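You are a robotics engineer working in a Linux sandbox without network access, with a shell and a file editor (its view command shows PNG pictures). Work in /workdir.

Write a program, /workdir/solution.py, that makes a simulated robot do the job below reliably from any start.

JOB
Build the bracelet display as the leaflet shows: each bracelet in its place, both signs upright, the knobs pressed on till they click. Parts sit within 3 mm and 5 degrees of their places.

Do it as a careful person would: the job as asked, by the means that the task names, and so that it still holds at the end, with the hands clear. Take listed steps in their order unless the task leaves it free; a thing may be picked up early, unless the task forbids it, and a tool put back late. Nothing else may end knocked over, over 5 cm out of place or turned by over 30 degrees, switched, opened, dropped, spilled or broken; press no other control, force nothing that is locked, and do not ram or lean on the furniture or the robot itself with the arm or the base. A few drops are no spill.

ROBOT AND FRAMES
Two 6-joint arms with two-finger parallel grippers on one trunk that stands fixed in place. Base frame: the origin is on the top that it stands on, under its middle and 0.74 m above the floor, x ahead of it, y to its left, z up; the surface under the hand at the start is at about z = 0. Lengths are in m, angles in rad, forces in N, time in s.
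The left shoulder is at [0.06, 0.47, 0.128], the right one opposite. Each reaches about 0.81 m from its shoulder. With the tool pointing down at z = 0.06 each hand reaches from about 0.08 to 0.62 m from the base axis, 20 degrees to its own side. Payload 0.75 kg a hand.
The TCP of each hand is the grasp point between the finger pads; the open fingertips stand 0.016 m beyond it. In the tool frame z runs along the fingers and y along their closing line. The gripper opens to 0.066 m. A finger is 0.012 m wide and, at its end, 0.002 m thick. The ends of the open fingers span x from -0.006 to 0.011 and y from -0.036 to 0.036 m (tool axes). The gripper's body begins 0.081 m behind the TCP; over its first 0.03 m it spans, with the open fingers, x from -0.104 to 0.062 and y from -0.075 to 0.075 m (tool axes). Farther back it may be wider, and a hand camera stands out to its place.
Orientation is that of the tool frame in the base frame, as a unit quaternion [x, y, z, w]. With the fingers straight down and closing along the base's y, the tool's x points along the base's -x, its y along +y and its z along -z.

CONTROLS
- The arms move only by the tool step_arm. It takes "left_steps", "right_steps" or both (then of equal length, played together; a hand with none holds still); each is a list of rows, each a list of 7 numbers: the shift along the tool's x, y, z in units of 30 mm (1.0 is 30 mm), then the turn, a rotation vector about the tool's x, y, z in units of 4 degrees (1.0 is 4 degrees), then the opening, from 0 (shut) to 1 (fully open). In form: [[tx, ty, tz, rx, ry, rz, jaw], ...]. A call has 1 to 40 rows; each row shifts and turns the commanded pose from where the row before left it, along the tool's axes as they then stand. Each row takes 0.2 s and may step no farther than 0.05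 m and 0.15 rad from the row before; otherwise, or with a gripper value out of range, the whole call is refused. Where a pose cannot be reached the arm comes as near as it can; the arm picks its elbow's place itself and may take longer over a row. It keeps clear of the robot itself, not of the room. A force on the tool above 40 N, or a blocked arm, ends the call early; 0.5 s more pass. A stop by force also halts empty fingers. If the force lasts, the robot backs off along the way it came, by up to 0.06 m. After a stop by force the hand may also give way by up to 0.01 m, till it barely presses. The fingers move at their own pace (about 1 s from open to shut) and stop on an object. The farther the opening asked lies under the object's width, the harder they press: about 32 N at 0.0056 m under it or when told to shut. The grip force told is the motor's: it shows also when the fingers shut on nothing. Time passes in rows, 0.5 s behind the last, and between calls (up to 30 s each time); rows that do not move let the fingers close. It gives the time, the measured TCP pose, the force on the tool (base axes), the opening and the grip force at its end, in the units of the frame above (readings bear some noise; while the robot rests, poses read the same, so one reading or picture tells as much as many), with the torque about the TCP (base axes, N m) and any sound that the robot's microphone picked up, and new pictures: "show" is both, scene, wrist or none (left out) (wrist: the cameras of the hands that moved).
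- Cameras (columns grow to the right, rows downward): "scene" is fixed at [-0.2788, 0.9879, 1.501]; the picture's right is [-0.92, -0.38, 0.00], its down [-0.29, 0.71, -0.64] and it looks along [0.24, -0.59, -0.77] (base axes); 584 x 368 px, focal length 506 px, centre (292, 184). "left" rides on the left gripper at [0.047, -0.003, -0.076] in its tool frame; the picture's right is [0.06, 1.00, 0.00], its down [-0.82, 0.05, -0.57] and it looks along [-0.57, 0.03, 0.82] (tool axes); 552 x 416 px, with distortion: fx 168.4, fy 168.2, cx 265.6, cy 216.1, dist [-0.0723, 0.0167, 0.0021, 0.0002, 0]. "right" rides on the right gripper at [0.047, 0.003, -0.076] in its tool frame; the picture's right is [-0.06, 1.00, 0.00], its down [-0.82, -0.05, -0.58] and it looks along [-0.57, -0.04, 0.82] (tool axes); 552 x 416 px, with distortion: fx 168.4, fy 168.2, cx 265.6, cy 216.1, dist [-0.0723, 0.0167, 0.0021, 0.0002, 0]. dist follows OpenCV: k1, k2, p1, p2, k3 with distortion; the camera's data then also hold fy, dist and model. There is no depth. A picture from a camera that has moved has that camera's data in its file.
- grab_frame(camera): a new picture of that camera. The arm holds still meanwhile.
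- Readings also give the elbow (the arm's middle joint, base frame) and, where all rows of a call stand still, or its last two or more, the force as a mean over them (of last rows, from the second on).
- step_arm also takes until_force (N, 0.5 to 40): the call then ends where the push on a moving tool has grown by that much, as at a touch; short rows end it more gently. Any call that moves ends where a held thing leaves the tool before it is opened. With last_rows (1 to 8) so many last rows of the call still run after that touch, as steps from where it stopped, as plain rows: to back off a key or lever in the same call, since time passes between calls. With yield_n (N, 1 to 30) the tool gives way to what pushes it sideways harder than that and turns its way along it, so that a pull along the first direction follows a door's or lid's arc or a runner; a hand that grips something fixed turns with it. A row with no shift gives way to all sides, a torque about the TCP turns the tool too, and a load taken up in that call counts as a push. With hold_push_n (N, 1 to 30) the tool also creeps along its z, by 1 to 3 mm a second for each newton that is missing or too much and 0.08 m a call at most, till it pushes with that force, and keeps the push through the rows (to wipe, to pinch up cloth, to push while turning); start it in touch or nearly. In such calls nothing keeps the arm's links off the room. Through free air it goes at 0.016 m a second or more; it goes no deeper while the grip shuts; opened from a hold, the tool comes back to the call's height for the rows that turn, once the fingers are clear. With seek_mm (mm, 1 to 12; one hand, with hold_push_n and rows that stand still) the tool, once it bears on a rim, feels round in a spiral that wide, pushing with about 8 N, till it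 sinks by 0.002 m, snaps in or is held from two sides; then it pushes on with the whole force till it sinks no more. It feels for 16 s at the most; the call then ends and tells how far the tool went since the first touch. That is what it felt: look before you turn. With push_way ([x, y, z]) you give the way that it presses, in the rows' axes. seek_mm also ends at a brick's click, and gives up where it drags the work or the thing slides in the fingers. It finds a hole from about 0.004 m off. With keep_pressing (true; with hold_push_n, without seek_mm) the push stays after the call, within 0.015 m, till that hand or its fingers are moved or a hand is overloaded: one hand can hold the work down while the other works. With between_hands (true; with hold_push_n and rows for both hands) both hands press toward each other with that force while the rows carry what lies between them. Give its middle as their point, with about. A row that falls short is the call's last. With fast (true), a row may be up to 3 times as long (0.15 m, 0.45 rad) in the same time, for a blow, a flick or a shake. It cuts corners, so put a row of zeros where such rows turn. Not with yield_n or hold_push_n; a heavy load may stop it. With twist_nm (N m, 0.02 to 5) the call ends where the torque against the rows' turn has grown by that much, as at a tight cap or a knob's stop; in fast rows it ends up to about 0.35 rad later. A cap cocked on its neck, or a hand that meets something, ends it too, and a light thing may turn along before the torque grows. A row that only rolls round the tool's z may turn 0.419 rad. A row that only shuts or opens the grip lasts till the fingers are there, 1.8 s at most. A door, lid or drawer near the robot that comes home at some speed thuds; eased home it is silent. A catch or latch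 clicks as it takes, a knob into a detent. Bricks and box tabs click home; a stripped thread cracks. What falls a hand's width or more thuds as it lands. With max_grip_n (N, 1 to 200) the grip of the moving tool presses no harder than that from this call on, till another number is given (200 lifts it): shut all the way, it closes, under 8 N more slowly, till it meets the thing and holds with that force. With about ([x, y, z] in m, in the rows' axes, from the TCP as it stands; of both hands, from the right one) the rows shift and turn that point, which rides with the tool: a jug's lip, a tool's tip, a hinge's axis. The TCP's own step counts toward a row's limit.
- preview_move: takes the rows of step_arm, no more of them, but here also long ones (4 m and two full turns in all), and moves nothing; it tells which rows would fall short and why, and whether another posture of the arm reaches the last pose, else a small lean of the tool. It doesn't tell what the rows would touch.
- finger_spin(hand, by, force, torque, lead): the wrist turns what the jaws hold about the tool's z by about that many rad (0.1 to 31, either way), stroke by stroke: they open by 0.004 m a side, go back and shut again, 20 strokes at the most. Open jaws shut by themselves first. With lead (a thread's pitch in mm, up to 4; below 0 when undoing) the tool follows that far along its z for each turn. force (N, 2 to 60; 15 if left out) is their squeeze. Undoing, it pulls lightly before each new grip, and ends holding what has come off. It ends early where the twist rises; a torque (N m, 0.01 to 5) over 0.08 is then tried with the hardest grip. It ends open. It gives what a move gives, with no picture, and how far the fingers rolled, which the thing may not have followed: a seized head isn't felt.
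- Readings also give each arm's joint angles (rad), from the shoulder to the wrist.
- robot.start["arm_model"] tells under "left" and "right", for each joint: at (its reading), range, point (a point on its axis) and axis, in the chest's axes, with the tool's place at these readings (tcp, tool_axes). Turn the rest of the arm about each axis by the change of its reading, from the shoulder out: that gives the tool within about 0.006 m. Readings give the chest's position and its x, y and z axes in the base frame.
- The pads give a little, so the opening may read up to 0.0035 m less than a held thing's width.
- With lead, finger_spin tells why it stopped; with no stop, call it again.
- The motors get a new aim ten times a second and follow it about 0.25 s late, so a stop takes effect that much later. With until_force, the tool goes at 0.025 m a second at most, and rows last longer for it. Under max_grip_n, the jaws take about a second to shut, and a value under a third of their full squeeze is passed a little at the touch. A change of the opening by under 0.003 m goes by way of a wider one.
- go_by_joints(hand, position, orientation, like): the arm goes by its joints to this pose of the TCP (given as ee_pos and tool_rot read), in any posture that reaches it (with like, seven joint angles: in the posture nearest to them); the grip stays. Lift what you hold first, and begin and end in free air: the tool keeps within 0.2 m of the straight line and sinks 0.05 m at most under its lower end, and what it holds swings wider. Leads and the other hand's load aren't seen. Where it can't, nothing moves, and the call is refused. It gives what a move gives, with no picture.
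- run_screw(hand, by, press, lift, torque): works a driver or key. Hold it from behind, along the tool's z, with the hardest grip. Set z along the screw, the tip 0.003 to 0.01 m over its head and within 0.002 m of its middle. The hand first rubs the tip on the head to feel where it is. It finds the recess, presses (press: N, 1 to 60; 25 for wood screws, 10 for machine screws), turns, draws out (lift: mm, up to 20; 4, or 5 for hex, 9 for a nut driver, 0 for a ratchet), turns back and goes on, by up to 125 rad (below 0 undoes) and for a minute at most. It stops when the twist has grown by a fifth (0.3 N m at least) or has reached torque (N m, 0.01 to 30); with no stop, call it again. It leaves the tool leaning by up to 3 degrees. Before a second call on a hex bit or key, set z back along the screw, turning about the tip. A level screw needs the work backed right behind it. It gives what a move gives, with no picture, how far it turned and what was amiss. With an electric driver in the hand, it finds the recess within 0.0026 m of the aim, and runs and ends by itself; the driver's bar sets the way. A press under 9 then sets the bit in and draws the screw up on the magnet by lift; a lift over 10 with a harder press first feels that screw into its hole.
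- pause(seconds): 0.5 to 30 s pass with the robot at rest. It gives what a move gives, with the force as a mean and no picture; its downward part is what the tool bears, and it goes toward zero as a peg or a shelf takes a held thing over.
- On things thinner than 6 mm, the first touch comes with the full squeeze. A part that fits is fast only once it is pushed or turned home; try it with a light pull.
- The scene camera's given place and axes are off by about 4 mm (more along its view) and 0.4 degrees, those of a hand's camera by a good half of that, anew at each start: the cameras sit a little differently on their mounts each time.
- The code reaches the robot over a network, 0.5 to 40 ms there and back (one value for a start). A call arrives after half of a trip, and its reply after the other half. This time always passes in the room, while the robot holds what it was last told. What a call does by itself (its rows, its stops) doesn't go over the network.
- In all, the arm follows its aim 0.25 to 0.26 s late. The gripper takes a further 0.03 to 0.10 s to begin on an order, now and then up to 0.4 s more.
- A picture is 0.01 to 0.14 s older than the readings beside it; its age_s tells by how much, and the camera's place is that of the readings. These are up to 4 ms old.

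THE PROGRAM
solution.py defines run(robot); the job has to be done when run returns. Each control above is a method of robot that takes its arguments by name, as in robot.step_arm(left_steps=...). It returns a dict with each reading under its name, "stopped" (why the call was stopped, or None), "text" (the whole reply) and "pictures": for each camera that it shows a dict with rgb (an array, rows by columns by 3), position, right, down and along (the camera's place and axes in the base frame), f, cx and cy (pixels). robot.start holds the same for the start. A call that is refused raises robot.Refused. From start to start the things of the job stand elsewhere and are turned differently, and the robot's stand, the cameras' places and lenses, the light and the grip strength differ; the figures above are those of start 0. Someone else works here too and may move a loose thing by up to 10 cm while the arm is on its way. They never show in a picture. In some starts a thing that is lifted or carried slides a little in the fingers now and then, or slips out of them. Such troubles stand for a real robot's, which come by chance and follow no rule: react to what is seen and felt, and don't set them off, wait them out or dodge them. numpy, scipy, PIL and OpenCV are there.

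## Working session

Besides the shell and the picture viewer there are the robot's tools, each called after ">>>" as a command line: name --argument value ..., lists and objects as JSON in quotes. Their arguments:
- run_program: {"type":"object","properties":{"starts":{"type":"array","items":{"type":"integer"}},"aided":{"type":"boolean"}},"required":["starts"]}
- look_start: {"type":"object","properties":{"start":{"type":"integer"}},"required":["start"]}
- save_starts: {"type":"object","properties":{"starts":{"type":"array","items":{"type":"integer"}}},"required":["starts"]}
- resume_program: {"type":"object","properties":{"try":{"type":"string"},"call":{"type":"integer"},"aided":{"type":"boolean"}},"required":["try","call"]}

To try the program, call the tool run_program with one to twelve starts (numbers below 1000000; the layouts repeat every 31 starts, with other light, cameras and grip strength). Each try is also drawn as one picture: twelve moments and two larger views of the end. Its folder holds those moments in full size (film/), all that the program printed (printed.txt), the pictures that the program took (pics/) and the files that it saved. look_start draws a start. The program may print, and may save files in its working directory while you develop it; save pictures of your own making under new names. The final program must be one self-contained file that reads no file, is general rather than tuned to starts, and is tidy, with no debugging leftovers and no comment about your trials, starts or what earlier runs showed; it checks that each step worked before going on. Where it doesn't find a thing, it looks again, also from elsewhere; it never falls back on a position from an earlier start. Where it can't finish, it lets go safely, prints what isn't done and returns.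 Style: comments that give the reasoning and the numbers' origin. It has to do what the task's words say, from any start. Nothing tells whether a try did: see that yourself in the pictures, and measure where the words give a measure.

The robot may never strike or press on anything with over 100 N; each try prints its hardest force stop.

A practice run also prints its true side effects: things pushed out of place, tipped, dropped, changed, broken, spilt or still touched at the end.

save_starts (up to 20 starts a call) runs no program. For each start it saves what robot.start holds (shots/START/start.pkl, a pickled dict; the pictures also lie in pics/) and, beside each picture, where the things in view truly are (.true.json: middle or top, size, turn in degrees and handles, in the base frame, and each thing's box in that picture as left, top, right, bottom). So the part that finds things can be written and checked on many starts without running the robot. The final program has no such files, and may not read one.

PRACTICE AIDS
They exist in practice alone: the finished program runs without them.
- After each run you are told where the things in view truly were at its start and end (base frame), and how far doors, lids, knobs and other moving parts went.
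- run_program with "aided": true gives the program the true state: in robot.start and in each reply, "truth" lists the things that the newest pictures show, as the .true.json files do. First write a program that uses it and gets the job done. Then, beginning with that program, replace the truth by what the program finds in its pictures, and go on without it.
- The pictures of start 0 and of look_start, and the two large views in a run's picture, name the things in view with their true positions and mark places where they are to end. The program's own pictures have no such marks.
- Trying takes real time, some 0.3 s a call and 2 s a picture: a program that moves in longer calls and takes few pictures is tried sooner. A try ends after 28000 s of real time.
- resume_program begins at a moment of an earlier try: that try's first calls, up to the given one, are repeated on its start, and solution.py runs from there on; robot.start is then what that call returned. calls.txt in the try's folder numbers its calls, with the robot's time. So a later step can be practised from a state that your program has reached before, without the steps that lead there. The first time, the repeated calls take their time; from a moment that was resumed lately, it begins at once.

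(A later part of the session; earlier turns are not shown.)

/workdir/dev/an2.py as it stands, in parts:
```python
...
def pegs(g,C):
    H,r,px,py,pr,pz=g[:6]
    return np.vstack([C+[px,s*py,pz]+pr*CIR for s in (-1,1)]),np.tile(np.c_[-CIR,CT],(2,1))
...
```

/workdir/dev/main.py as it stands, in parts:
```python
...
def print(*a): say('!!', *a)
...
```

>>> run_program --starts '[124,127,130,133,134,136,137,139,141,146,151,156]'

```text
start 124: the program ran to its end; ended at 823 s after 685 calls; force stops 0; side effects: none; picture: runs/035_start124/film.png
truly, at the start (base frame, m): display base middle [0.36, -0.08, 0.022], turned -90.0 degrees; display roll middle [0.28, 0.149, 0.049], turned 65.0 degrees; display roll middle [0.48, -0.207, 0.049], turned -15.0 degrees; purple bracelet middle [0.018, -0.137, 0.009], turned -16.0 degrees; teal bracelet middle [0.471, 0.236, 0.009], turned -14.0 degrees; pink bracelet middle [0.482, -0.449, 0.009], turned 26.0 degrees; yellow bracelet middle [0.455, 0.115, 0.009], turned -117.0 degrees; white bracelet middle [0.174, 0.138, 0.009], turned -90.0 degrees; grey bracelet middle [0.36, -0.272, 0.009], turned 23.0 degrees; top bar middle [0.2, -0.119, 0.019], turned 149.0 degrees; header sign middle [0.211, -0.382, 0.035], turned -115.0 degrees; price sign middle [0.156, -0.357, 0.03], turned -115.0 degrees; brass knob middle [0.354, 0.223, 0.011], turned -119.0 degrees; brass knob middle [0.237, 0.022, 0.011], turned 61.0 degrees; bar rest middle [0.193, -0.1, 0.006], turned -78.0 degrees; leaflet middle [0.617, -0.034, 0.133], turned -90.0 degrees
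truly, at the end (base frame, m): display base middle [0.36, -0.08, 0.022], turned -90.0 degrees; display roll middle [0.374, -0.018, 0.071], turned 103.0 degrees; display roll middle [0.374, -0.142, 0.071], turned -23.0 degrees; purple bracelet middle [0.372, -0.02, 0.031], turned -154.0 degrees; teal bracelet middle [0.372, -0.14, 0.031], turned 155.0 degrees; pink bracelet middle [0.371, -0.018, 0.049], turned -180.0 degrees; yellow bracelet middle [0.371, -0.141, 0.049], turned -180.0 degrees; white bracelet middle [0.37, -0.018, 0.067], turned 154.0 degrees; grey bracelet middle [0.372, -0.142, 0.067], turned -154.0 degrees; top bar middle [0.374, -0.08, 0.11], turned 90.0 degrees; header sign middle [0.374, -0.079, 0.135], turned 90.0 degrees; price sign middle [0.316, -0.079, 0.042], turned 90.0 degrees; brass knob middle [0.374, -0.018, 0.121], turned -50.0 degrees; brass knob middle [0.374, -0.142, 0.121], turned 92.0 degrees; cover plate middle [0.26, 0.397, 0.013], turned -90.0 degrees; cord hook middle [0.39, 0.375, 0.029], turned -90.0 degrees
The display is built.

start 127: the program ran to its end; ended at 853 s after 743 calls; force stops 0; side effects: none; picture: runs/035_start127/film.png
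truly, at the start (base frame, m): display base middle [0.329, -0.089, 0.022], turned -84.0 degrees; display roll middle [0.222, 0.217, 0.049], turned -112.0 degrees; display roll middle [0.396, -0.26, 0.049], turned -112.0 degrees; purple bracelet middle [0.331, -0.434, 0.009], turned -174.0 degrees; teal bracelet middle [0.078, 0.119, 0.009], turned -17.0 degrees; pink bracelet middle [0.052, -0.219, 0.009], turned -169.0 degrees; yellow bracelet middle [0.422, 0.236, 0.009], turned 167.0 degrees; white bracelet middle [0.184, 0.094, 0.009], turned -127.0 degrees; grey bracelet middle [0.21, -0.285, 0.009], turned 164.0 degrees; top bar middle [0.153, -0.136, 0.022], turned -169.0 degrees; header sign middle [0.239, -0.398, 0.035], turned -66.0 degrees; price sign middle [0.185, -0.423, 0.03], turned -66.0 degrees; brass knob middle [0.1, 0.024, 0.011], turned -13.0 degrees; brass knob middle [0.143, 0.004, 0.011], turned 83.0 degrees; bar rest middle [0.164, -0.091, 0.006], turned -92.0 degrees; sign holder middle [0.212, -0.411, 0.01], turned -66.0 degrees
truly, at the end (base frame, m): display base middle [0.329, -0.088, 0.022], turned -84.0 degrees; display roll middle [0.336, -0.025, 0.071], turned -78.0 degrees; display roll middle [0.35, -0.148, 0.071], turned -112.0 degrees; purple bracelet middle [0.334, -0.026, 0.031], turned -150.0 degrees; teal bracelet middle [0.348, -0.148, 0.031], turned 163.0 degrees; pink bracelet middle [0.333, -0.025, 0.049], turned -174.0 degrees; yellow bracelet middle [0.347, -0.148, 0.049], turned -174.0 degrees; white bracelet middle [0.335, -0.024, 0.067], turned 160.0 degrees; grey bracelet middle [0.347, -0.15, 0.067], turned -148.0 degrees; top bar middle [0.343, -0.086, 0.11], turned -84.0 degrees; header sign middle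 [0.343, -0.085, 0.135], turned 96.0 degrees; price sign middle [0.285, -0.092, 0.042], turned 96.0 degrees; brass knob middle [0.336, -0.025, 0.121], turned -80.0 degrees; brass knob middle [0.35, -0.148, 0.121], turned 90.0 degrees; cord hook middle [0.34, 0.475, 0.029], turned -90.0 degrees; cord hook middle [0.34, 0.425, 0.029], turned -90.0 degrees
price sign: it isn't in the fingers
price sign: it isn't where it was
price sign: it isn't where it was
The display is built.

start 130: the program ran to its end; ended at 945 s after 827 calls; force stops 0; side effects: none; picture: runs/035_start130/film.png
truly, at the start (base frame, m): display base middle [0.385, -0.048, 0.022], turned -125.0 degrees; display roll middle [0.492, 0.243, 0.049], turned 49.0 degrees; display roll middle [0.412, -0.464, 0.049], turned -138.0 degrees; purple bracelet middle [0.054, -0.173, 0.009], turned 36.0 degrees; teal bracelet middle [0.104, 0.254, 0.009], turned -94.0 degrees; pink bracelet middle [0.464, -0.29, 0.009], turned -7.0 degrees; yellow bracelet middle [0.331, 0.159, 0.009], turned -12.0 degrees; white bracelet middle [0.228, 0.163, 0.009], turned 92.0 degrees; grey bracelet middle [0.289, -0.264, 0.009], turned 105.0 degrees; top bar middle [0.105, 0.075, 0.01], turned -98.0 degrees; header sign middle [0.203, -0.357, 0.035], turned -82.0 degrees; price sign middle [0.143, -0.365, 0.03], turned -82.0 degrees; brass knob middle [0.449, 0.143, 0.011], turned 46.0 degrees; brass knob middle [0.133, -0.047, 0.011], turned 96.0 degrees; hand crank middle [0.404, 0.32, 0.031], turned -180.0 degrees; cord hook middle [0.39, 0.375, 0.029], turned -90.0 degrees
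truly, at the end (base frame, m): display base middle [0.385, -0.047, 0.022], turned -125.0 degrees; display roll middle [0.432, -0.004, 0.071], turned 74.0 degrees; display roll middle [0.361, -0.106, 0.071], turned -176.0 degrees; purple bracelet middle [0.428, -0.004, 0.031], turned 170.0 degrees; teal bracelet middle [0.359, -0.102, 0.031], turned 119.0 degrees; pink bracelet middle [0.429, -0.003, 0.049], turned 144.0 degrees; yellow bracelet middle [0.359, -0.104, 0.049], turned 145.0 degrees; white bracelet middle [0.43, -0.003, 0.067], turned 121.0 degrees; grey bracelet middle [0.358, -0.105, 0.067], turned 170.0 degrees; top bar middle [0.396, -0.056, 0.11], turned -125.0 degrees; header sign middle [0.396, -0.055, 0.135], turned 55.0 degrees; price sign middle [0.348, -0.023, 0.042], turned 55.0 degrees; brass knob middle [0.432, -0.004, 0.121], turned 69.0 degrees; brass knob middle [0.361, -0.106, 0.121], turned 55.0 degrees; cover plate middle [0.26, 0.397, 0.013], turned -90.0 degrees; cord hook middle [0.39, 0.425, 0.029], turned -90.0 degrees
top bar: stopped in row 5 (right hand): the held thing left the tool; the commanded pose is now the measured one
top bar: it isn't in the fingers
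The display is built.

start 133: the program ran to its end; ended at 789 s after 690 calls; force stops 0; side effects: none; picture: runs/035_start133/film.png
truly, at the start (base frame, m): display base middle [0.354, -0.078, 0.022], turned -90.0 degrees; display roll middle [0.469, -0.036, 0.049], turned -99.0 degrees; display roll middle [0.354, -0.291, 0.049], turned -13.0 degrees; purple bracelet middle [0.064, -0.234, 0.009], turned 154.0 degrees; teal bracelet middle [0.156, 0.083, 0.009], turned -148.0 degrees; pink bracelet middle [0.473, -0.183, 0.009], turned -88.0 degrees; yellow bracelet middle [0.02, 0.143, 0.009], turned 149.0 degrees; white bracelet middle [0.299, 0.179, 0.009], turned -116.0 degrees; grey bracelet middle [0.193, -0.447, 0.009], turned 105.0 degrees; top bar middle [0.185, -0.119, 0.017], turned 158.0 degrees; header sign middle [0.262, -0.264, 0.035], turned -101.0 degrees; price sign middle [0.203, -0.253, 0.03], turned -101.0 degrees; brass knob middle [0.426, 0.123, 0.011], turned -74.0 degrees; brass knob middle [0.414, 0.243, 0.011], turned -84.0 degrees; bar rest middle [0.226, -0.103, 0.006], turned -87.0 degrees; sign holder middle [0.232, -0.258, 0.01], turned -101.0 degrees
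truly, at the end (base frame, m): display base middle [0.354, -0.078, 0.022], turned -90.0 degrees; display roll middle [0.368, -0.015, 0.071], turned -90.0 degrees; display roll middle [0.368, -0.139, 0.071], turned -26.0 degrees; purple bracelet middle [0.366, -0.017, 0.031], turned -155.0 degrees; teal bracelet middle [0.365, -0.137, 0.031], turned 154.0 degrees; pink bracelet middle [0.365, -0.016, 0.049], turned -180.0 degrees; yellow bracelet middle [0.365, -0.139, 0.049], turned -180.0 degrees; white bracelet middle [0.364, -0.015, 0.067], turned 154.0 degrees; grey bracelet middle [0.367, -0.14, 0.067], turned -153.0 degrees; top bar middle [0.368, -0.077, 0.11], turned 90.0 degrees; header sign middle [0.368, -0.077, 0.135], turned 90.0 degrees; price sign middle [0.31, -0.077, 0.042], turned 90.0 degrees; brass knob middle [0.368, -0.139, 0.121], turned -41.0 degrees; brass knob middle [0.368, -0.015, 0.121], turned 120.0 degrees; cover plate middle [0.26, 0.397, 0.013], turned -90.0 degrees; cord hook middle [0.39, 0.475, 0.029], turned -90.0 degrees
The display is built.

start 134: the program ran to its end; ended at 953 s after 803 calls; force stops 0; side effects: none; picture: runs/035_start134/film.png
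truly, at the start (base frame, m): display base middle [0.393, -0.067, 0.022], turned 1.0 degrees; display roll middle [0.467, 0.248, 0.049], turned -164.0 degrees; display roll middle [0.446, -0.357, 0.049], turned -96.0 degrees; purple bracelet middle [0.088, -0.33, 0.009], turned 113.0 degrees; teal bracelet middle [0.203, 0.084, 0.009], turned -43.0 degrees; pink bracelet middle [0.376, -0.207, 0.009], turned -46.0 degrees; yellow bracelet middle [0.467, 0.096, 0.009], turned -96.0 degrees; white bracelet middle [0.357, 0.101, 0.009], turned -128.0 degrees; grey bracelet middle [0.364, -0.341, 0.009], turned -66.0 degrees; top bar middle [0.161, -0.102, 0.01], turned -91.0 degrees; header sign middle [0.268, -0.303, 0.035], turned -93.0 degrees; price sign middle [0.208, -0.3, 0.03], turned -93.0 degrees; brass knob middle [0.137, 0.257, 0.011], turned -119.0 degrees; brass knob middle [0.256, 0.179, 0.011], turned 55.0 degrees; bar rest middle [0.21, -0.08, 0.006], turned -90.0 degrees; sign holder middle [0.238, -0.301, 0.01], turned -93.0 degrees
truly, at the end (base frame, m): display base middle [0.393, -0.067, 0.022], turned 1.0 degrees; display roll middle [0.455, -0.052, 0.071], turned 106.0 degrees; display roll middle [0.331, -0.055, 0.071], turned -2.0 degrees; purple bracelet middle [0.332, -0.057, 0.031], turned -64.0 degrees; teal bracelet middle [0.454, -0.054, 0.031], turned -112.0 degrees; pink bracelet middle [0.33, -0.058, 0.049], turned -88.0 degrees; yellow bracelet middle [0.455, -0.055, 0.049], turned -90.0 degrees; white bracelet middle [0.33, -0.058, 0.067], turned -114.0 degrees; grey bracelet middle [0.455, -0.056, 0.067], turned -64.0 degrees; top bar middle [0.394, -0.054, 0.11], turned 1.0 degrees; header sign middle [0.393, -0.054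, 0.135], turned -179.0 degrees; price sign middle [0.394, -0.111, 0.042], turned -179.0 degrees; brass knob middle [0.455, -0.052, 0.121], turned 63.0 degrees; brass knob middle [0.331, -0.055, 0.121], turned 148.0 degrees; cover plate middle [0.26, 0.397, 0.013], turned -90.0 degrees; cord hook middle [0.39, 0.425, 0.029], turned -90.0 degrees
The display is built.

start 136: the program ran to its end; ended at 896 s after 768 calls; force stops 0; side effects: none; picture: runs/035_start136/film.png
truly, at the start (base frame, m): display base middle [0.378, -0.14, 0.022], turned -175.0 degrees; display roll middle [0.073, -0.117, 0.049], turned -176.0 degrees; display roll middle [0.197, -0.459, 0.049], turned 99.0 degrees; purple bracelet middle [0.096, -0.336, 0.009], turned -167.0 degrees; teal bracelet middle [0.261, 0.015, 0.009], turned -107.0 degrees; pink bracelet middle [0.373, -0.289, 0.009], turned -48.0 degrees; yellow bracelet middle [0.448, 0.002, 0.009], turned 70.0 degrees; white bracelet middle [0.512, 0.114, 0.009], turned 97.0 degrees; grey bracelet middle [0.378, -0.48, 0.009], turned -19.0 degrees; top bar middle [0.12, 0.081, 0.01], turned -12.0 degrees; header sign middle [0.261, -0.359, 0.035], turned -96.0 degrees; price sign middle [0.201, -0.353, 0.03], turned -96.0 degrees; brass knob middle [0.336, 0.071, 0.011], turned 74.0 degrees; brass knob middle [0.334, 0.005, 0.011], turned -162.0 degrees; hand crank middle [0.404, 0.22, 0.031], turned -180.0 degrees; cord hook middle [0.39, 0.275, 0.029], turned -90.0 degrees
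truly, at the end (base frame, m): display base middle [0.378, -0.14, 0.022], turned -176.0 degrees; display roll middle [0.441, -0.148, 0.071], turned 103.0 degrees; display roll middle [0.318, -0.159, 0.071], turned 3.0 degrees; purple bracelet middle [0.44, -0.146, 0.031], turned 121.0 degrees; teal bracelet middle [0.319, -0.156, 0.031], turned 69.0 degrees; pink bracelet middle [0.44, -0.146, 0.049], turned 94.0 degrees; yellow bracelet middle [0.317, -0.155, 0.049], turned 94.0 degrees; white bracelet middle [0.441, -0.147, 0.067], turned 69.0 degrees; grey bracelet middle [0.317, -0.156, 0.067], turned 120.0 degrees; top bar middle [0.379, -0.154, 0.11], turned 4.0 degrees; header sign middle [0.38, -0.153, 0.135], turned 4.0 degrees; price sign middle [0.376, -0.096, 0.042], turned 5.0 degrees; brass knob middle [0.441, -0.148, 0.121], turned 26.0 degrees; brass knob middle [0.318, -0.159, 0.121], turned 143.0 degrees; sign holder middle [0.231, -0.356, 0.01], turned -97.0 degrees; twister base middle [0.315, 0.54, 0.029], turned -90.0 degrees
top bar: it isn't in the fingers
brass knob: it doesn't go into its place
The display is built.

start 137: the program ran to its end; ended at 826 s after 703 calls; force stops 0; side effects: none; picture: runs/035_start137/film.png
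truly, at the start (base frame, m): display base middle [0.376, -0.083, 0.022], turned -90.0 degrees; display roll middle [0.156, 0.245, 0.049], turned 173.0 degrees; display roll middle [0.451, -0.396, 0.049], turned 126.0 degrees; purple bracelet middle [0.06, -0.249, 0.009], turned 1.0 degrees; teal bracelet middle [0.138, 0.058, 0.009], turned -118.0 degrees; pink bracelet middle [0.449, -0.267, 0.009], turned 178.0 degrees; yellow bracelet middle [0.427, 0.12, 0.009], turned -4.0 degrees; white bracelet middle [0.312, 0.115, 0.009], turned 26.0 degrees; grey bracelet middle [0.325, -0.267, 0.009], turned 31.0 degrees; top bar middle [0.121, -0.108, 0.01], turned -120.0 degrees; header sign middle [0.259, -0.375, 0.035], turned -70.0 degrees; price sign middle [0.203, -0.396, 0.03], turned -70.0 degrees; brass knob middle [0.427, 0.254, 0.011], turned 4.0 degrees; brass knob middle [0.276, 0.217, 0.011], turned -139.0 degrees; bar rest middle [0.188, -0.153, 0.006], turned -61.0 degrees; hand crank middle [0.404, 0.32, 0.031], turned -180.0 degrees
truly, at the end (base frame, m): display base middle [0.375, -0.083, 0.022], turned -90.0 degrees; display roll middle [0.389, -0.022, 0.071], turned -151.0 degrees; display roll middle [0.389, -0.145, 0.071], turned 128.0 degrees; purple bracelet middle [0.387, -0.022, 0.031], turned -155.0 degrees; teal bracelet middle [0.387, -0.144, 0.031], turned 155.0 degrees; pink bracelet middle [0.387, -0.02, 0.049], turned 180.0 degrees; yellow bracelet middle [0.387, -0.144, 0.049], turned 180.0 degrees; white bracelet middle [0.386, -0.019, 0.067], turned 155.0 degrees; grey bracelet middle [0.387, -0.146, 0.067], turned -155.0 degrees; top bar middle [0.389, -0.084, 0.11], turned 90.0 degrees; header sign middle [0.39, -0.084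, 0.135], turned 90.0 degrees; price sign middle [0.331, -0.082, 0.042], turned 90.0 degrees; brass knob middle [0.389, -0.022, 0.121], turned -142.0 degrees; brass knob middle [0.389, -0.145, 0.121], turned -134.0 degrees; sign holder middle [0.231, -0.386, 0.01], turned -70.0 degrees; cover plate middle [0.26, 0.397, 0.013], turned -90.0 degrees
The display is built.

start 139: the program ran to its end; ended at 789 s after 669 calls; force stops 0; side effects: none; picture: runs/035_start139/film.png
truly, at the start (base frame, m): display base middle [0.336, -0.08, 0.022], turned -86.0 degrees; display roll middle [0.09, 0.094, 0.049], turned 143.0 degrees; display roll middle [0.481, -0.104, 0.049], turned -152.0 degrees; purple bracelet middle [0.203, -0.253, 0.009], turned 48.0 degrees; teal bracelet middle [0.131, 0.278, 0.009], turned 113.0 degrees; pink bracelet middle [0.475, -0.2, 0.009], turned 101.0 degrees; yellow bracelet middle [0.295, 0.193, 0.009], turned 27.0 degrees; white bracelet middle [0.478, 0.184, 0.009], turned 169.0 degrees; grey bracelet middle [0.354, -0.341, 0.009], turned 101.0 degrees; top bar middle [0.172, 0.007, 0.022], turned 100.0 degrees; header sign middle [0.241, -0.365, 0.035], turned -84.0 degrees; price sign middle [0.181, -0.371, 0.03], turned -84.0 degrees; brass knob middle [0.38, 0.196, 0.011], turned -83.0 degrees; brass knob middle [0.44, 0.012, 0.011], turned -142.0 degrees; bar rest middle [0.196, -0.024, 0.006], turned -77.0 degrees; hand crank middle [0.404, 0.32, 0.031], turned -180.0 degrees
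truly, at the end (base frame, m): display base middle [0.336, -0.08, 0.022], turned -86.0 degrees; display roll middle [0.346, -0.018, 0.071], turned 145.0 degrees; display roll middle [0.354, -0.141, 0.071], turned -150.0 degrees; purple bracelet middle [0.344, -0.019, 0.031], turned -152.0 degrees; teal bracelet middle [0.352, -0.14, 0.031], turned 157.0 degrees; pink bracelet middle [0.343, -0.017, 0.049], turned -177.0 degrees; yellow bracelet middle [0.352, -0.141, 0.049], turned -176.0 degrees; white bracelet middle [0.343, -0.016, 0.067], turned 158.0 degrees; grey bracelet middle [0.351, -0.142, 0.067], turned -151.0 degrees; top bar middle [0.351, -0.08, 0.11], turned -86.0 degrees; header sign middle [0.351, -0.081, 0.135], turned 94.0 degrees; price sign middle [0.292, -0.082, 0.042], turned 94.0 degrees; brass knob middle [0.346, -0.018, 0.121], turned -46.0 degrees; brass knob middle [0.354, -0.141, 0.121], turned -140.0 degrees; cover plate middle [0.26, 0.397, 0.013], turned -90.0 degrees; sign holder middle [0.212, -0.368, 0.01], turned -85.0 degrees
purple bracelet: it has been moved
purple bracelet: it isn't where it was
The display is built.

start 141: the program ran to its end; ended at 1093 s after 993 calls; force stops 0; side effects: none; picture: runs/035_start141/film.png
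truly, at the start (base frame, m): display base middle [0.348, -0.082, 0.022], turned -88.0 degrees; display roll middle [0.138, 0.242, 0.049], turned -130.0 degrees; display roll middle [0.474, -0.066, 0.049], turned 142.0 degrees; purple bracelet middle [0.34, -0.453, 0.009], turned -148.0 degrees; teal bracelet middle [0.331, 0.117, 0.009], turned 143.0 degrees; pink bracelet middle [0.535, -0.362, 0.009], turned 125.0 degrees; yellow bracelet middle [0.126, 0.137, 0.009], turned -119.0 degrees; white bracelet middle [0.437, 0.183, 0.009], turned -87.0 degrees; grey bracelet middle [0.175, -0.267, 0.009], turned -155.0 degrees; top bar middle [0.133, -0.103, 0.019], turned 47.0 degrees; header sign middle [0.345, -0.313, 0.035], turned -58.0 degrees; price sign middle [0.294, -0.345, 0.03], turned -58.0 degrees; brass knob middle [0.477, 0.099, 0.011], turned 153.0 degrees; brass knob middle [0.159, 0.021, 0.011], turned 54.0 degrees; sign holder middle [0.32, -0.329, 0.01], turned -58.0 degrees; bar rest middle [0.173, -0.083, 0.006], turned -103.0 degrees
truly, at the end (base frame, m): display base middle [0.347, -0.082, 0.022], turned -88.0 degrees; display roll middle [0.359, -0.019, 0.071], turned -88.0 degrees; display roll middle [0.364, -0.143, 0.071], turned 158.0 degrees; purple bracelet middle [0.357, -0.021, 0.031], turned -152.0 degrees; teal bracelet middle [0.361, -0.144, 0.031], turned 157.0 degrees; pink bracelet middle [0.357, -0.02, 0.049], turned -178.0 degrees; yellow bracelet middle [0.361, -0.144, 0.049], turned -178.0 degrees; white bracelet middle [0.357, -0.02, 0.067], turned 157.0 degrees; grey bracelet middle [0.361, -0.145, 0.067], turned -154.0 degrees; top bar middle [0.361, -0.081, 0.11], turned 92.0 degrees; header sign middle [0.361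, -0.081, 0.135], turned 92.0 degrees; price sign middle [0.303, -0.083, 0.042], turned 92.0 degrees; brass knob middle [0.359, -0.019, 0.121], turned 83.0 degrees; brass knob middle [0.364, -0.143, 0.121], turned 57.0 degrees; cover plate middle [0.26, 0.397, 0.013], turned -90.0 degrees; cord hook middle [0.39, 0.425, 0.029], turned -90.0 degrees
brass knob: stopped in row 6 (left hand): the held thing left the tool; the commanded pose is now the measured one
The display is built.

start 146: the program ran to its end; ended at 1471 s after 1304 calls; force stops 0; side effects: none; picture: runs/035_start146/film.png
truly, at the start (base frame, m): display base middle [0.372, -0.08, 0.022], turned -89.0 degrees; display roll middle [0.333, 0.212, 0.049], turned -69.0 degrees; display roll middle [0.239, -0.403, 0.049], turned -21.0 degrees; purple bracelet middle [0.398, -0.439, 0.009], turned 147.0 degrees; teal bracelet middle [0.087, -0.092, 0.009], turned -173.0 degrees; pink bracelet middle [0.446, -0.325, 0.009], turned 156.0 degrees; yellow bracelet middle [0.519, 0.179, 0.009], turned 63.0 degrees; white bracelet middle [0.224, 0.116, 0.009], turned -39.0 degrees; grey bracelet middle [0.336, -0.274, 0.009], turned 8.0 degrees; top bar middle [0.257, -0.047, 0.015], turned -75.0 degrees; header sign middle [0.203, -0.266, 0.035], turned -99.0 degrees; price sign middle [0.144, -0.257, 0.03], turned -99.0 degrees; brass knob middle [0.484, -0.014, 0.011], turned -40.0 degrees; brass knob middle [0.231, 0.24, 0.011], turned -109.0 degrees; bar rest middle [0.23, -0.092, 0.006], turned -76.0 degrees; sign holder middle [0.174, -0.262, 0.01], turned -99.0 degrees
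truly, at the end (base frame, m): display base middle [0.372, -0.079, 0.022], turned -89.0 degrees; display roll middle [0.386, -0.017, 0.071], turned -54.0 degrees; display roll middle [0.388, -0.141, 0.071], turned 51.0 degrees; purple bracelet middle [0.384, -0.019, 0.031], turned -154.0 degrees; teal bracelet middle [0.385, -0.139, 0.031], turned 157.0 degrees; pink bracelet middle [0.382, -0.018, 0.049], turned -179.0 degrees; yellow bracelet middle [0.386, -0.141, 0.049], turned -179.0 degrees; white bracelet middle [0.383, -0.017, 0.067], turned 156.0 degrees; grey bracelet middle [0.385, -0.142, 0.067], turned -153.0 degrees; top bar middle [0.386, -0.079, 0.11], turned -89.0 degrees; header sign middle [0.387, -0.087, 0.138], turned 92.0 degrees; price sign middle [0.328, -0.081, 0.042], turned 91.0 degrees; brass knob middle [0.388, -0.141, 0.121], turned -37.0 degrees; brass knob middle [0.386, -0.017, 0.121], turned -4.0 degrees; cover plate middle [0.26, 0.397, 0.013], turned -90.0 degrees; cord hook middle [0.39, 0.375, 0.029], turned -90.0 degrees
header sign: it isn't where it was
header sign: the fingers are held up
header sign: it isn't where it was
header sign: it isn't where it was
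header sign: it isn't where it was
header sign: it isn't where it was
header sign: the fingers are held up
The display is built.

start 151: the program ran to its end; ended at 956 s after 830 calls; force stops 0; side effects: none; picture: runs/035_start151/film.png
truly, at the start (base frame, m): display base middle [0.355, -0.027, 0.022], turned 85.0 degrees; display roll middle [0.265, 0.197, 0.049], turned -77.0 degrees; display roll middle [0.237, -0.188, 0.049], turned 147.0 degrees; purple bracelet middle [0.128, -0.215, 0.009], turned 21.0 degrees; teal bracelet middle [0.169, 0.138, 0.009], turned 115.0 degrees; pink bracelet middle [0.379, -0.334, 0.009], turned -8.0 degrees; yellow bracelet middle [0.571, 0.184, 0.009], turned 1.0 degrees; white bracelet middle [0.401, 0.206, 0.009], turned -178.0 degrees; grey bracelet middle [0.519, -0.345, 0.009], turned 5.0 degrees; top bar middle [0.129, -0.024, 0.01], turned -44.0 degrees; header sign middle [0.221, -0.366, 0.035], turned -72.0 degrees; price sign middle [0.164, -0.385, 0.03], turned -72.0 degrees; brass knob middle [0.494, -0.082, 0.011], turned -77.0 degrees; brass knob middle [0.474, 0.079, 0.011], turned 158.0 degrees; hand crank middle [0.404, 0.32, 0.031], turned -180.0 degrees; bar rest middle [0.224, -0.069, 0.006], turned -71.0 degrees
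truly, at the end (base frame, m): display base middle [0.355, -0.027, 0.022], turned 85.0 degrees; display roll middle [0.346, 0.036, 0.071], turned 130.0 degrees; display roll middle [0.336, -0.087, 0.071], turned -37.0 degrees; purple bracelet middle [0.341, -0.087, 0.031], turned 19.0 degrees; teal bracelet middle [0.35, 0.034, 0.031], turned -30.0 degrees; pink bracelet middle [0.339, -0.087, 0.049], turned 1.0 degrees; yellow bracelet middle [0.349, 0.036, 0.049], turned -4.0 degrees; white bracelet middle [0.339, -0.089, 0.067], turned -30.0 degrees; grey bracelet middle [0.35, 0.037, 0.067], turned 21.0 degrees; top bar middle [0.342, -0.025, 0.11], turned -95.0 degrees; header sign middle [0.342, -0.025, 0.135], turned -95.0 degrees; price sign middle [0.399, -0.03, 0.042], turned 85.0 degrees; brass knob middle [0.336, -0.087, 0.121], turned -61.0 degrees; brass knob middle [0.346, 0.036, 0.121], turned 156.0 degrees; cover plate middle [0.26, 0.397, 0.013], turned -90.0 degrees; sign holder middle [0.191, -0.376, 0.01], turned -72.0 degrees
display roll: stopped in row 10 (left hand): the held thing left the tool; the commanded pose is now the measured one
The display is built.

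start 156: the program ran to its end; ended at 782 s after 675 calls; force stops 0; side effects: none; picture: runs/035_start156/film.png
truly, at the start (base frame, m): display base middle [0.36, -0.08, 0.022], turned -90.0 degrees; display roll middle [0.331, 0.099, 0.049], turned -128.0 degrees; display roll middle [0.395, -0.488, 0.049], turned -115.0 degrees; purple bracelet middle [0.204, -0.208, 0.009], turned 177.0 degrees; teal bracelet middle [0.152, 0.125, 0.009], turned 76.0 degrees; pink bracelet middle [0.312, -0.274, 0.009], turned 80.0 degrees; yellow bracelet middle [0.363, 0.237, 0.009], turned -69.0 degrees; white bracelet middle [0.464, 0.107, 0.009], turned -1.0 degrees; grey bracelet middle [0.262, -0.474, 0.009], turned -71.0 degrees; top bar middle [0.162, -0.035, 0.02], turned 94.0 degrees; header sign middle [0.197, -0.332, 0.035], turned -113.0 degrees; price sign middle [0.142, -0.309, 0.03], turned -113.0 degrees; brass knob middle [0.522, 0.17, 0.011], turned 114.0 degrees; brass knob middle [0.468, 0.033, 0.011], turned 40.0 degrees; hand crank middle [0.404, 0.32, 0.031], turned -180.0 degrees; cord hook middle [0.39, 0.375, 0.029], turned -90.0 degrees
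truly, at the end (base frame, m): display base middle [0.36, -0.08, 0.022], turned -90.0 degrees; display roll middle [0.374, -0.018, 0.071], turned -115.0 degrees; display roll middle [0.374, -0.142, 0.071], turned -111.0 degrees; purple bracelet middle [0.372, -0.02, 0.031], turned -155.0 degrees; teal bracelet middle [0.371, -0.14, 0.031], turned 156.0 degrees; pink bracelet middle [0.372, -0.019, 0.049], turned 180.0 degrees; yellow bracelet middle [0.371, -0.142, 0.049], turned -180.0 degrees; white bracelet middle [0.373, -0.017, 0.067], turned 155.0 degrees; grey bracelet middle [0.371, -0.142, 0.067], turned -155.0 degrees; top bar middle [0.374, -0.079, 0.11], turned -90.0 degrees; header sign middle [0.374, -0.078, 0.135], turned 90.0 degrees; price sign middle [0.316, -0.08, 0.042], turned 90.0 degrees; brass knob middle [0.374, -0.018, 0.121], turned 38.0 degrees; brass knob middle [0.374, -0.142, 0.121], turned -110.0 degrees; cover plate middle [0.26, 0.397, 0.013], turned -90.0 degrees; cord hook middle [0.39, 0.475, 0.029], turned -90.0 degrees
yellow bracelet: it isn't where it was
The display is built.
```

```bash
cd /workdir
cat > dev/judge.py <<'E'
"""stdin lines: start | base x y yaw | rollL x y rollR x y | 6 rings x y yaw | bar x y | header x y z yaw | price x y z yaw   (mm, deg)"""
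import sys,numpy as np
for l in sys.stdin:
    if not l.strip(): continue
    f=[np.array(p.split(),float) for p in l.split('|')]; b=f[1]; a=np.radians(b[2]+90); R=np.array([[np.cos(a),-np.sin(a)],[np.sin(a),np.cos(a)]])
    P=lambda x,y:b[:2]+R@[x,y]; w=lambda d,m=360:(d+m/2)%m-m/2
    rolls=f[2].reshape(2,2); pegs=[P(14,62),P(14,-62)]; near=[min(rolls,key=lambda r:np.linalg.norm(r-p)) for p in pegs]
    out=[]; bad=False
    for k,(r,kn) in enumerate(zip(f[3].reshape(6,3),(25,-25,0,0,-25,25))):
        c=r[:2]-3*np.array([np.cos(np.radians(r[2])),np.sin(np.radians(r[2]))]); e=np.linalg.norm(c-(pegs[k%2]+near[k%2])/2); d=w(r[2]-(b[2]+270+kn))
        out.append('%.1f/%d'%(e,d)); bad|=e>3 or abs(d)>5
    rest=[(np.linalg.norm(n-p),0) for n,p in zip(near,pegs)]+[(np.linalg.norm(f[4]-P(14,0)),0)]+[(np.linalg.norm(s[:3]-[*p,z]),w(s[3]-b[2],180)) for s,p,z in((f[5],P(14,0),135),(f[6],P(-44.5,0),42))]
    bad|=any(e>3 or abs(d)>5 for e,d in rest)
    print(int(f[0][0]),'FAIL' if bad else 'ok  ','rings',*out,'| rolls,bar,head,price',*['%.1f/%d'%x for x in rest])
E
python3 dev/judge.py <<'E'
124|360 -80 -90|374 -18 374 -142|372 -20 -154 372 -140 155 371 -18 -180 371 -141 -180 370 -18 154 372 -142 -154|374 -80|374 -79 135 90|316 -79 42 90
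127|329 -88 -84|336 -25 350 -148|334 -26 -150 348 -148 163 333 -25 -174 347 -148 -174 335 -24 160 347 -150 -148|343 -86|343 -85 135 96|285 -92 42 96
130|385 -47 -125|432 -4 361 -106|428 -4 170 359 -102 119 429 -3 144 359 -104 145 430 -3 121 358 -105 170|396 -56|396 -55 135 55|348 -23 42 55
133|354 -78 -90|368 -15 368 -139|366 -17 -155 365 -137 154 365 -16 -180 365 -139 -180 364 -15 154 367 -140 -153|368 -77|368 -77 135 90|310 -77 42 90
134|393 -67 1|455 -52 331 -55|332 -57 -64 454 -54 -112 330 -58 -88 455 -55 -90 330 -58 -114 455 -56 -64|394 -54|393 -54 135 -179|394 -111 42 -179
136|378 -140 -176|441 -148 318 -159|440 -146 121 319 -156 69 440 -146 94 317 -155 94 441 -147 69 317 -156 120|379 -154|380 -153 135 4|376 -96 42 5
137|375 -83 -90|389 -22 389 -145|387 -22 -155 387 -144 155 387 -20 180 387 -144 180 386 -19 155 387 -146 -155|389 -84|390 -84 135 90|331 -82 42 90
139|336 -80 -86|346 -18 354 -141|344 -19 -152 352 -140 157 343 -17 -177 352 -141 -176 343 -16 158 351 -142 -151|351 -80|351 -81 135 94|292 -82 42 94
141|347 -82 -88|359 -19 364 -143|357 -21 -152 361 -144 157 357 -20 -178 361 -144 -178 357 -20 157 361 -145 -154|361 -81|361 -81 135 92|303 -83 42 92
146|372 -79 -89|386 -17 388 -141|384 -19 -154 385 -139 157 382 -18 -179 386 -141 -179 383 -17 156 385 -142 -153|386 -79|387 -87 138 92|328 -81 42 91
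151|355 -27 85|346 36 336 -87|341 -87 19 350 34 -30 339 -87 1 349 36 -4 339 -89 -30 350 37 21|342 -25|342 -25 135 -95|399 -30 42 85
156|360 -80 -90|374 -18 374 -142|372 -20 -155 371 -140 156 372 -19 180 371 -142 -180 373 -17 155 371 -142 -155|374 -79|374 -78 135 90|316 -80 42 90
E
ls runs/035_start146 runs/035_start146/pics | tail -50 | tr '\n' ' '; tail -5 runs/035_start146/calls.txt; cat runs/035_start146/printed.txt
```

```text
124 ok   rings 1.0/1 1.0/0 0.0/0 1.0/0 1.9/-1 1.5/1 | rolls,bar,head,price 0.0/0 0.0/0 0.0/0 1.0/0 1.1/0
127 ok   rings 0.6/-1 1.4/2 0.3/0 0.5/0 1.6/-1 0.3/1 | rolls,bar,head,price 0.5/0 0.6/0 0.5/0 1.5/0 0.7/0
130 ok   rings 1.1/0 1.4/-1 0.9/-1 0.5/0 1.5/1 0.4/0 | rolls,bar,head,price 0.2/0 0.2/0 1.1/0 0.5/0 1.6/0
133 ok   rings 0.8/0 1.2/-1 0.5/0 0.5/0 1.5/-1 1.9/2 | rolls,bar,head,price 1.0/0 1.0/0 1.0/0 1.0/0 1.1/0
134 ok   rings 0.3/0 0.8/2 1.1/1 0.1/-1 0.8/0 1.8/0 | rolls,bar,head,price 0.9/0 0.3/0 1.6/0 1.0/0 0.5/0
136 ok   rings 0.7/2 0.4/0 0.7/0 0.7/0 1.4/0 0.9/1 | rolls,bar,head,price 1.7/0 1.1/0 0.0/0 1.4/0 1.2/1
137 ok   rings 1.1/0 0.8/0 1.8/0 1.4/0 1.3/0 0.8/0 | rolls,bar,head,price 1.0/0 0.0/0 1.0/0 1.4/0 1.1/0
139 ok   rings 0.8/-1 0.7/-2 0.8/-1 0.9/0 0.5/-1 0.7/0 | rolls,bar,head,price 0.9/0 0.3/0 1.4/0 2.2/0 1.2/0
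141 ok   rings 0.8/1 1.9/0 1.2/0 0.8/0 2.1/0 0.5/-1 | rolls,bar,head,price 0.6/0 1.0/0 0.5/0 0.5/0 0.7/0
146 FAIL rings 1.5/0 0.7/1 1.2/0 1.5/0 1.4/0 0.3/1 | rolls,bar,head,price 1.1/0 1.0/0 0.2/0 8.8/1 1.3/0
151 FAIL rings 2.4/-1 1.3/0 0.3/6 0.3/1 0.6/0 1.0/1 | rolls,bar,head,price 0.6/0 0.5/0 1.2/0 1.2/0 0.9/0
156 ok   rings 1.0/0 0.8/1 1.4/0 0.0/0 1.7/0 1.3/0 | rolls,bar,head,price 0.0/0 0.0/0 1.0/0 2.0/0 0.5/0
761_right.json 761_right.png 764_right.json 764_right.png 766_right.json 766_right.png 780_right.json 780_right.png 795_right.json 795_right.png 797_right.json 797_right.png 799_right.json 799_right.png 828_right.json 828_right.png 845_right.json 845_right.png 847_right.json 847_right.png 851_right.json 851_right.png 853_right.json 853_right.png 867_right.json 867_right.png 882_right.json 882_right.png 884_right.json 884_right.png 886_right.json 886_right.png 907_right.json 907_right.png 909_right.json 909_right.png 912_right.json 912_right.png 914_right.json 914_right.png 928_right.json 928_right.png 933_right.json 933_right.png 935_right.json 935_right.png 937_right.json 937_right.png 969_right.json 969_right.png 1300 1463.1 s step_arm
1301 1463.2 s grab_frame
1302 1467.3 s step_arm
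1303 1467.4 s grab_frame
1304 1471.2 s step_arm
header sign: it isn't where it was
header sign: the fingers are held up
header sign: it isn't where it was
header sign: it isn't where it was
header sign: it isn't where it was
header sign: it isn't where it was
header sign: the fingers are held up
The display is built.
```

View /workdir/runs/035_start146/film.png

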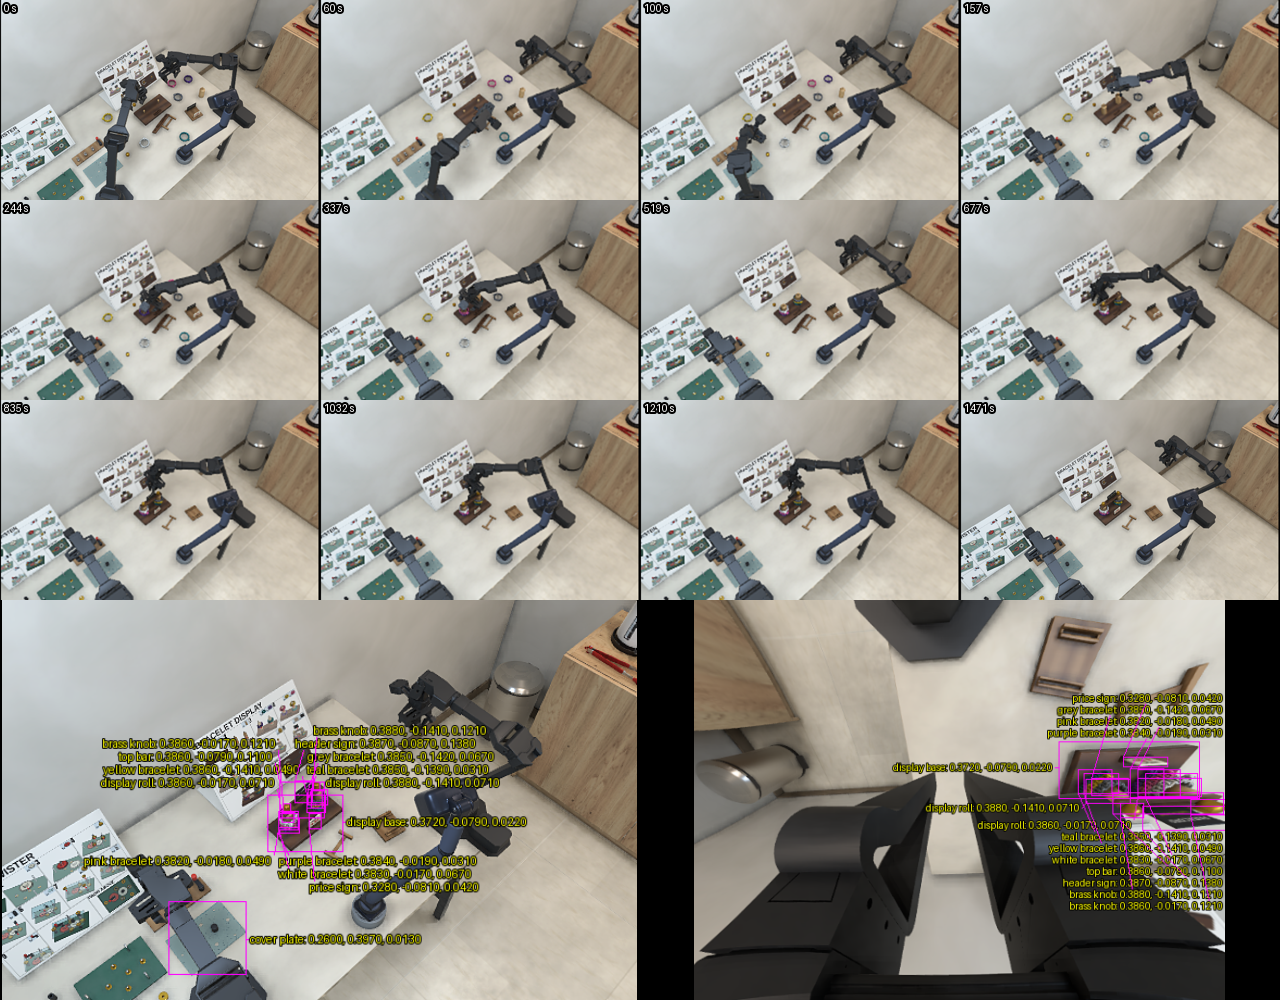

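```bash
cd /workdir; ls runs/035_start146/pics/*.png | sed 's/.*\///; s/_.*//' | sort -n | awk '$1>640' | tr '\n' ' '; cat > dev/t86.py <<'E'
import sys,cv2,glob,numpy as np
run=sys.argv[1]; cols=int(sys.argv[2]); s=float(sys.argv[3]); ims=[]
for n in sys.argv[4:]:
    f=glob.glob('/workdir/runs/%s/pics/%03d_*.png'%(run,int(n)))[0]; im=cv2.resize(cv2.imread(f)[:330,90:470],None,fx=s,fy=s,interpolation=cv2.INTER_AREA if s<1 else cv2.INTER_CUBIC)
    cv2.putText(im,n,(3,16),0,.6,(0,0,255),2); ims.append(im)
while len(ims)%cols: ims.append(ims[0]*0)
cv2.imwrite('/workdir/tmp/a.png',np.vstack([np.hstack(ims[i:i+cols]) for i in range(0,len(ims),cols)]))
E
python3 dev/t86.py 035_start146 5 0.9 $(ls runs/035_start146/pics/*.png | sed 's/.*\///; s/_.*//' | sort -n | awk '$1>690 && $1<850' | head -18) 1301 1303
```

```text
651 653 659 662 665 667 685 687 691 693 696 699 701 703 715 717 721 723 726 740 742 744 758 761 764 766 780 795 797 799 828 845 847 851 853 867 882 884 886 907 909 912 914 928 933 935 937 969 1001 1032 1057 1059 1063 1065 1079 1094 1096 1098 1118 1120 1123 1126 1140 1155 1157 1159 1178 1180 1185 1187 1202 1220 1222 1236 1251 1253 1255 1275 1277 1281 1283 1285 1288 1290 1294 1296 1302 1304 1308 1310 1312 1315 1317 1322 1324 1330 1332 1346 1364 1366 Traceback (most recent call last):
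  File "/workdir/dev/t86.py", line 4, in <module>
    f=glob.glob('/workdir/runs/%s/pics/%03d_*.png'%(run,int(n)))[0]; im=cv2.resize(cv2.imread(f)[:330,90:470],None,fx=s,fy=s,interpolation=cv2.INTER_AREA if s<1 else cv2.INTER_CUBIC)
      ~~~~~~~~~~~~~~~~~~~~~~~~~~~~~~~~~~~~~~~~~~~~~~~~~~~~~~~~~~^^^
IndexError: list index out of range
```

View /workdir/tmp/a.png

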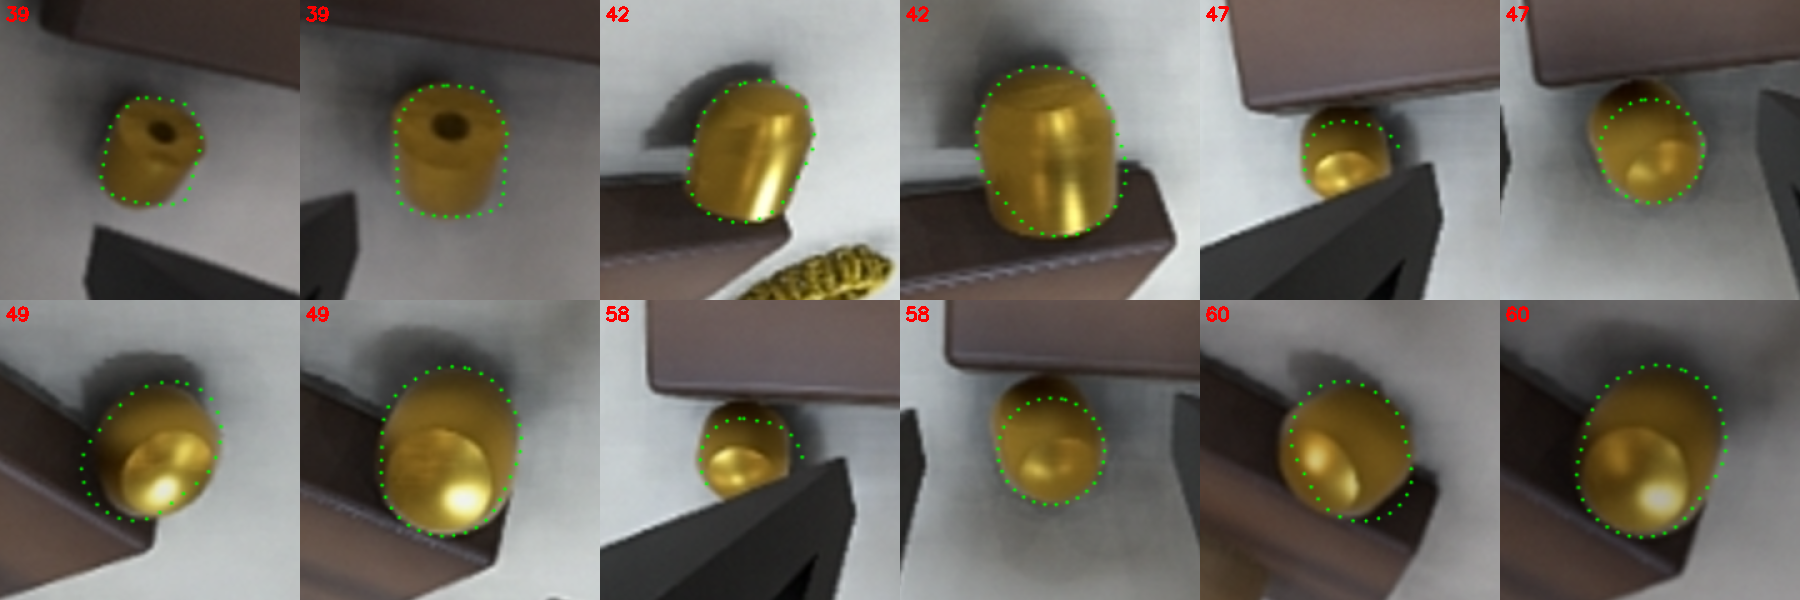

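```bash
cd /workdir; python3 dev/t86.py 035_start146 5 0.9 721 723 726 740 742 744 758 761 764 766 780 795 797 799 828 845 847 1346 1364 1366
```

```text
(no output)
```

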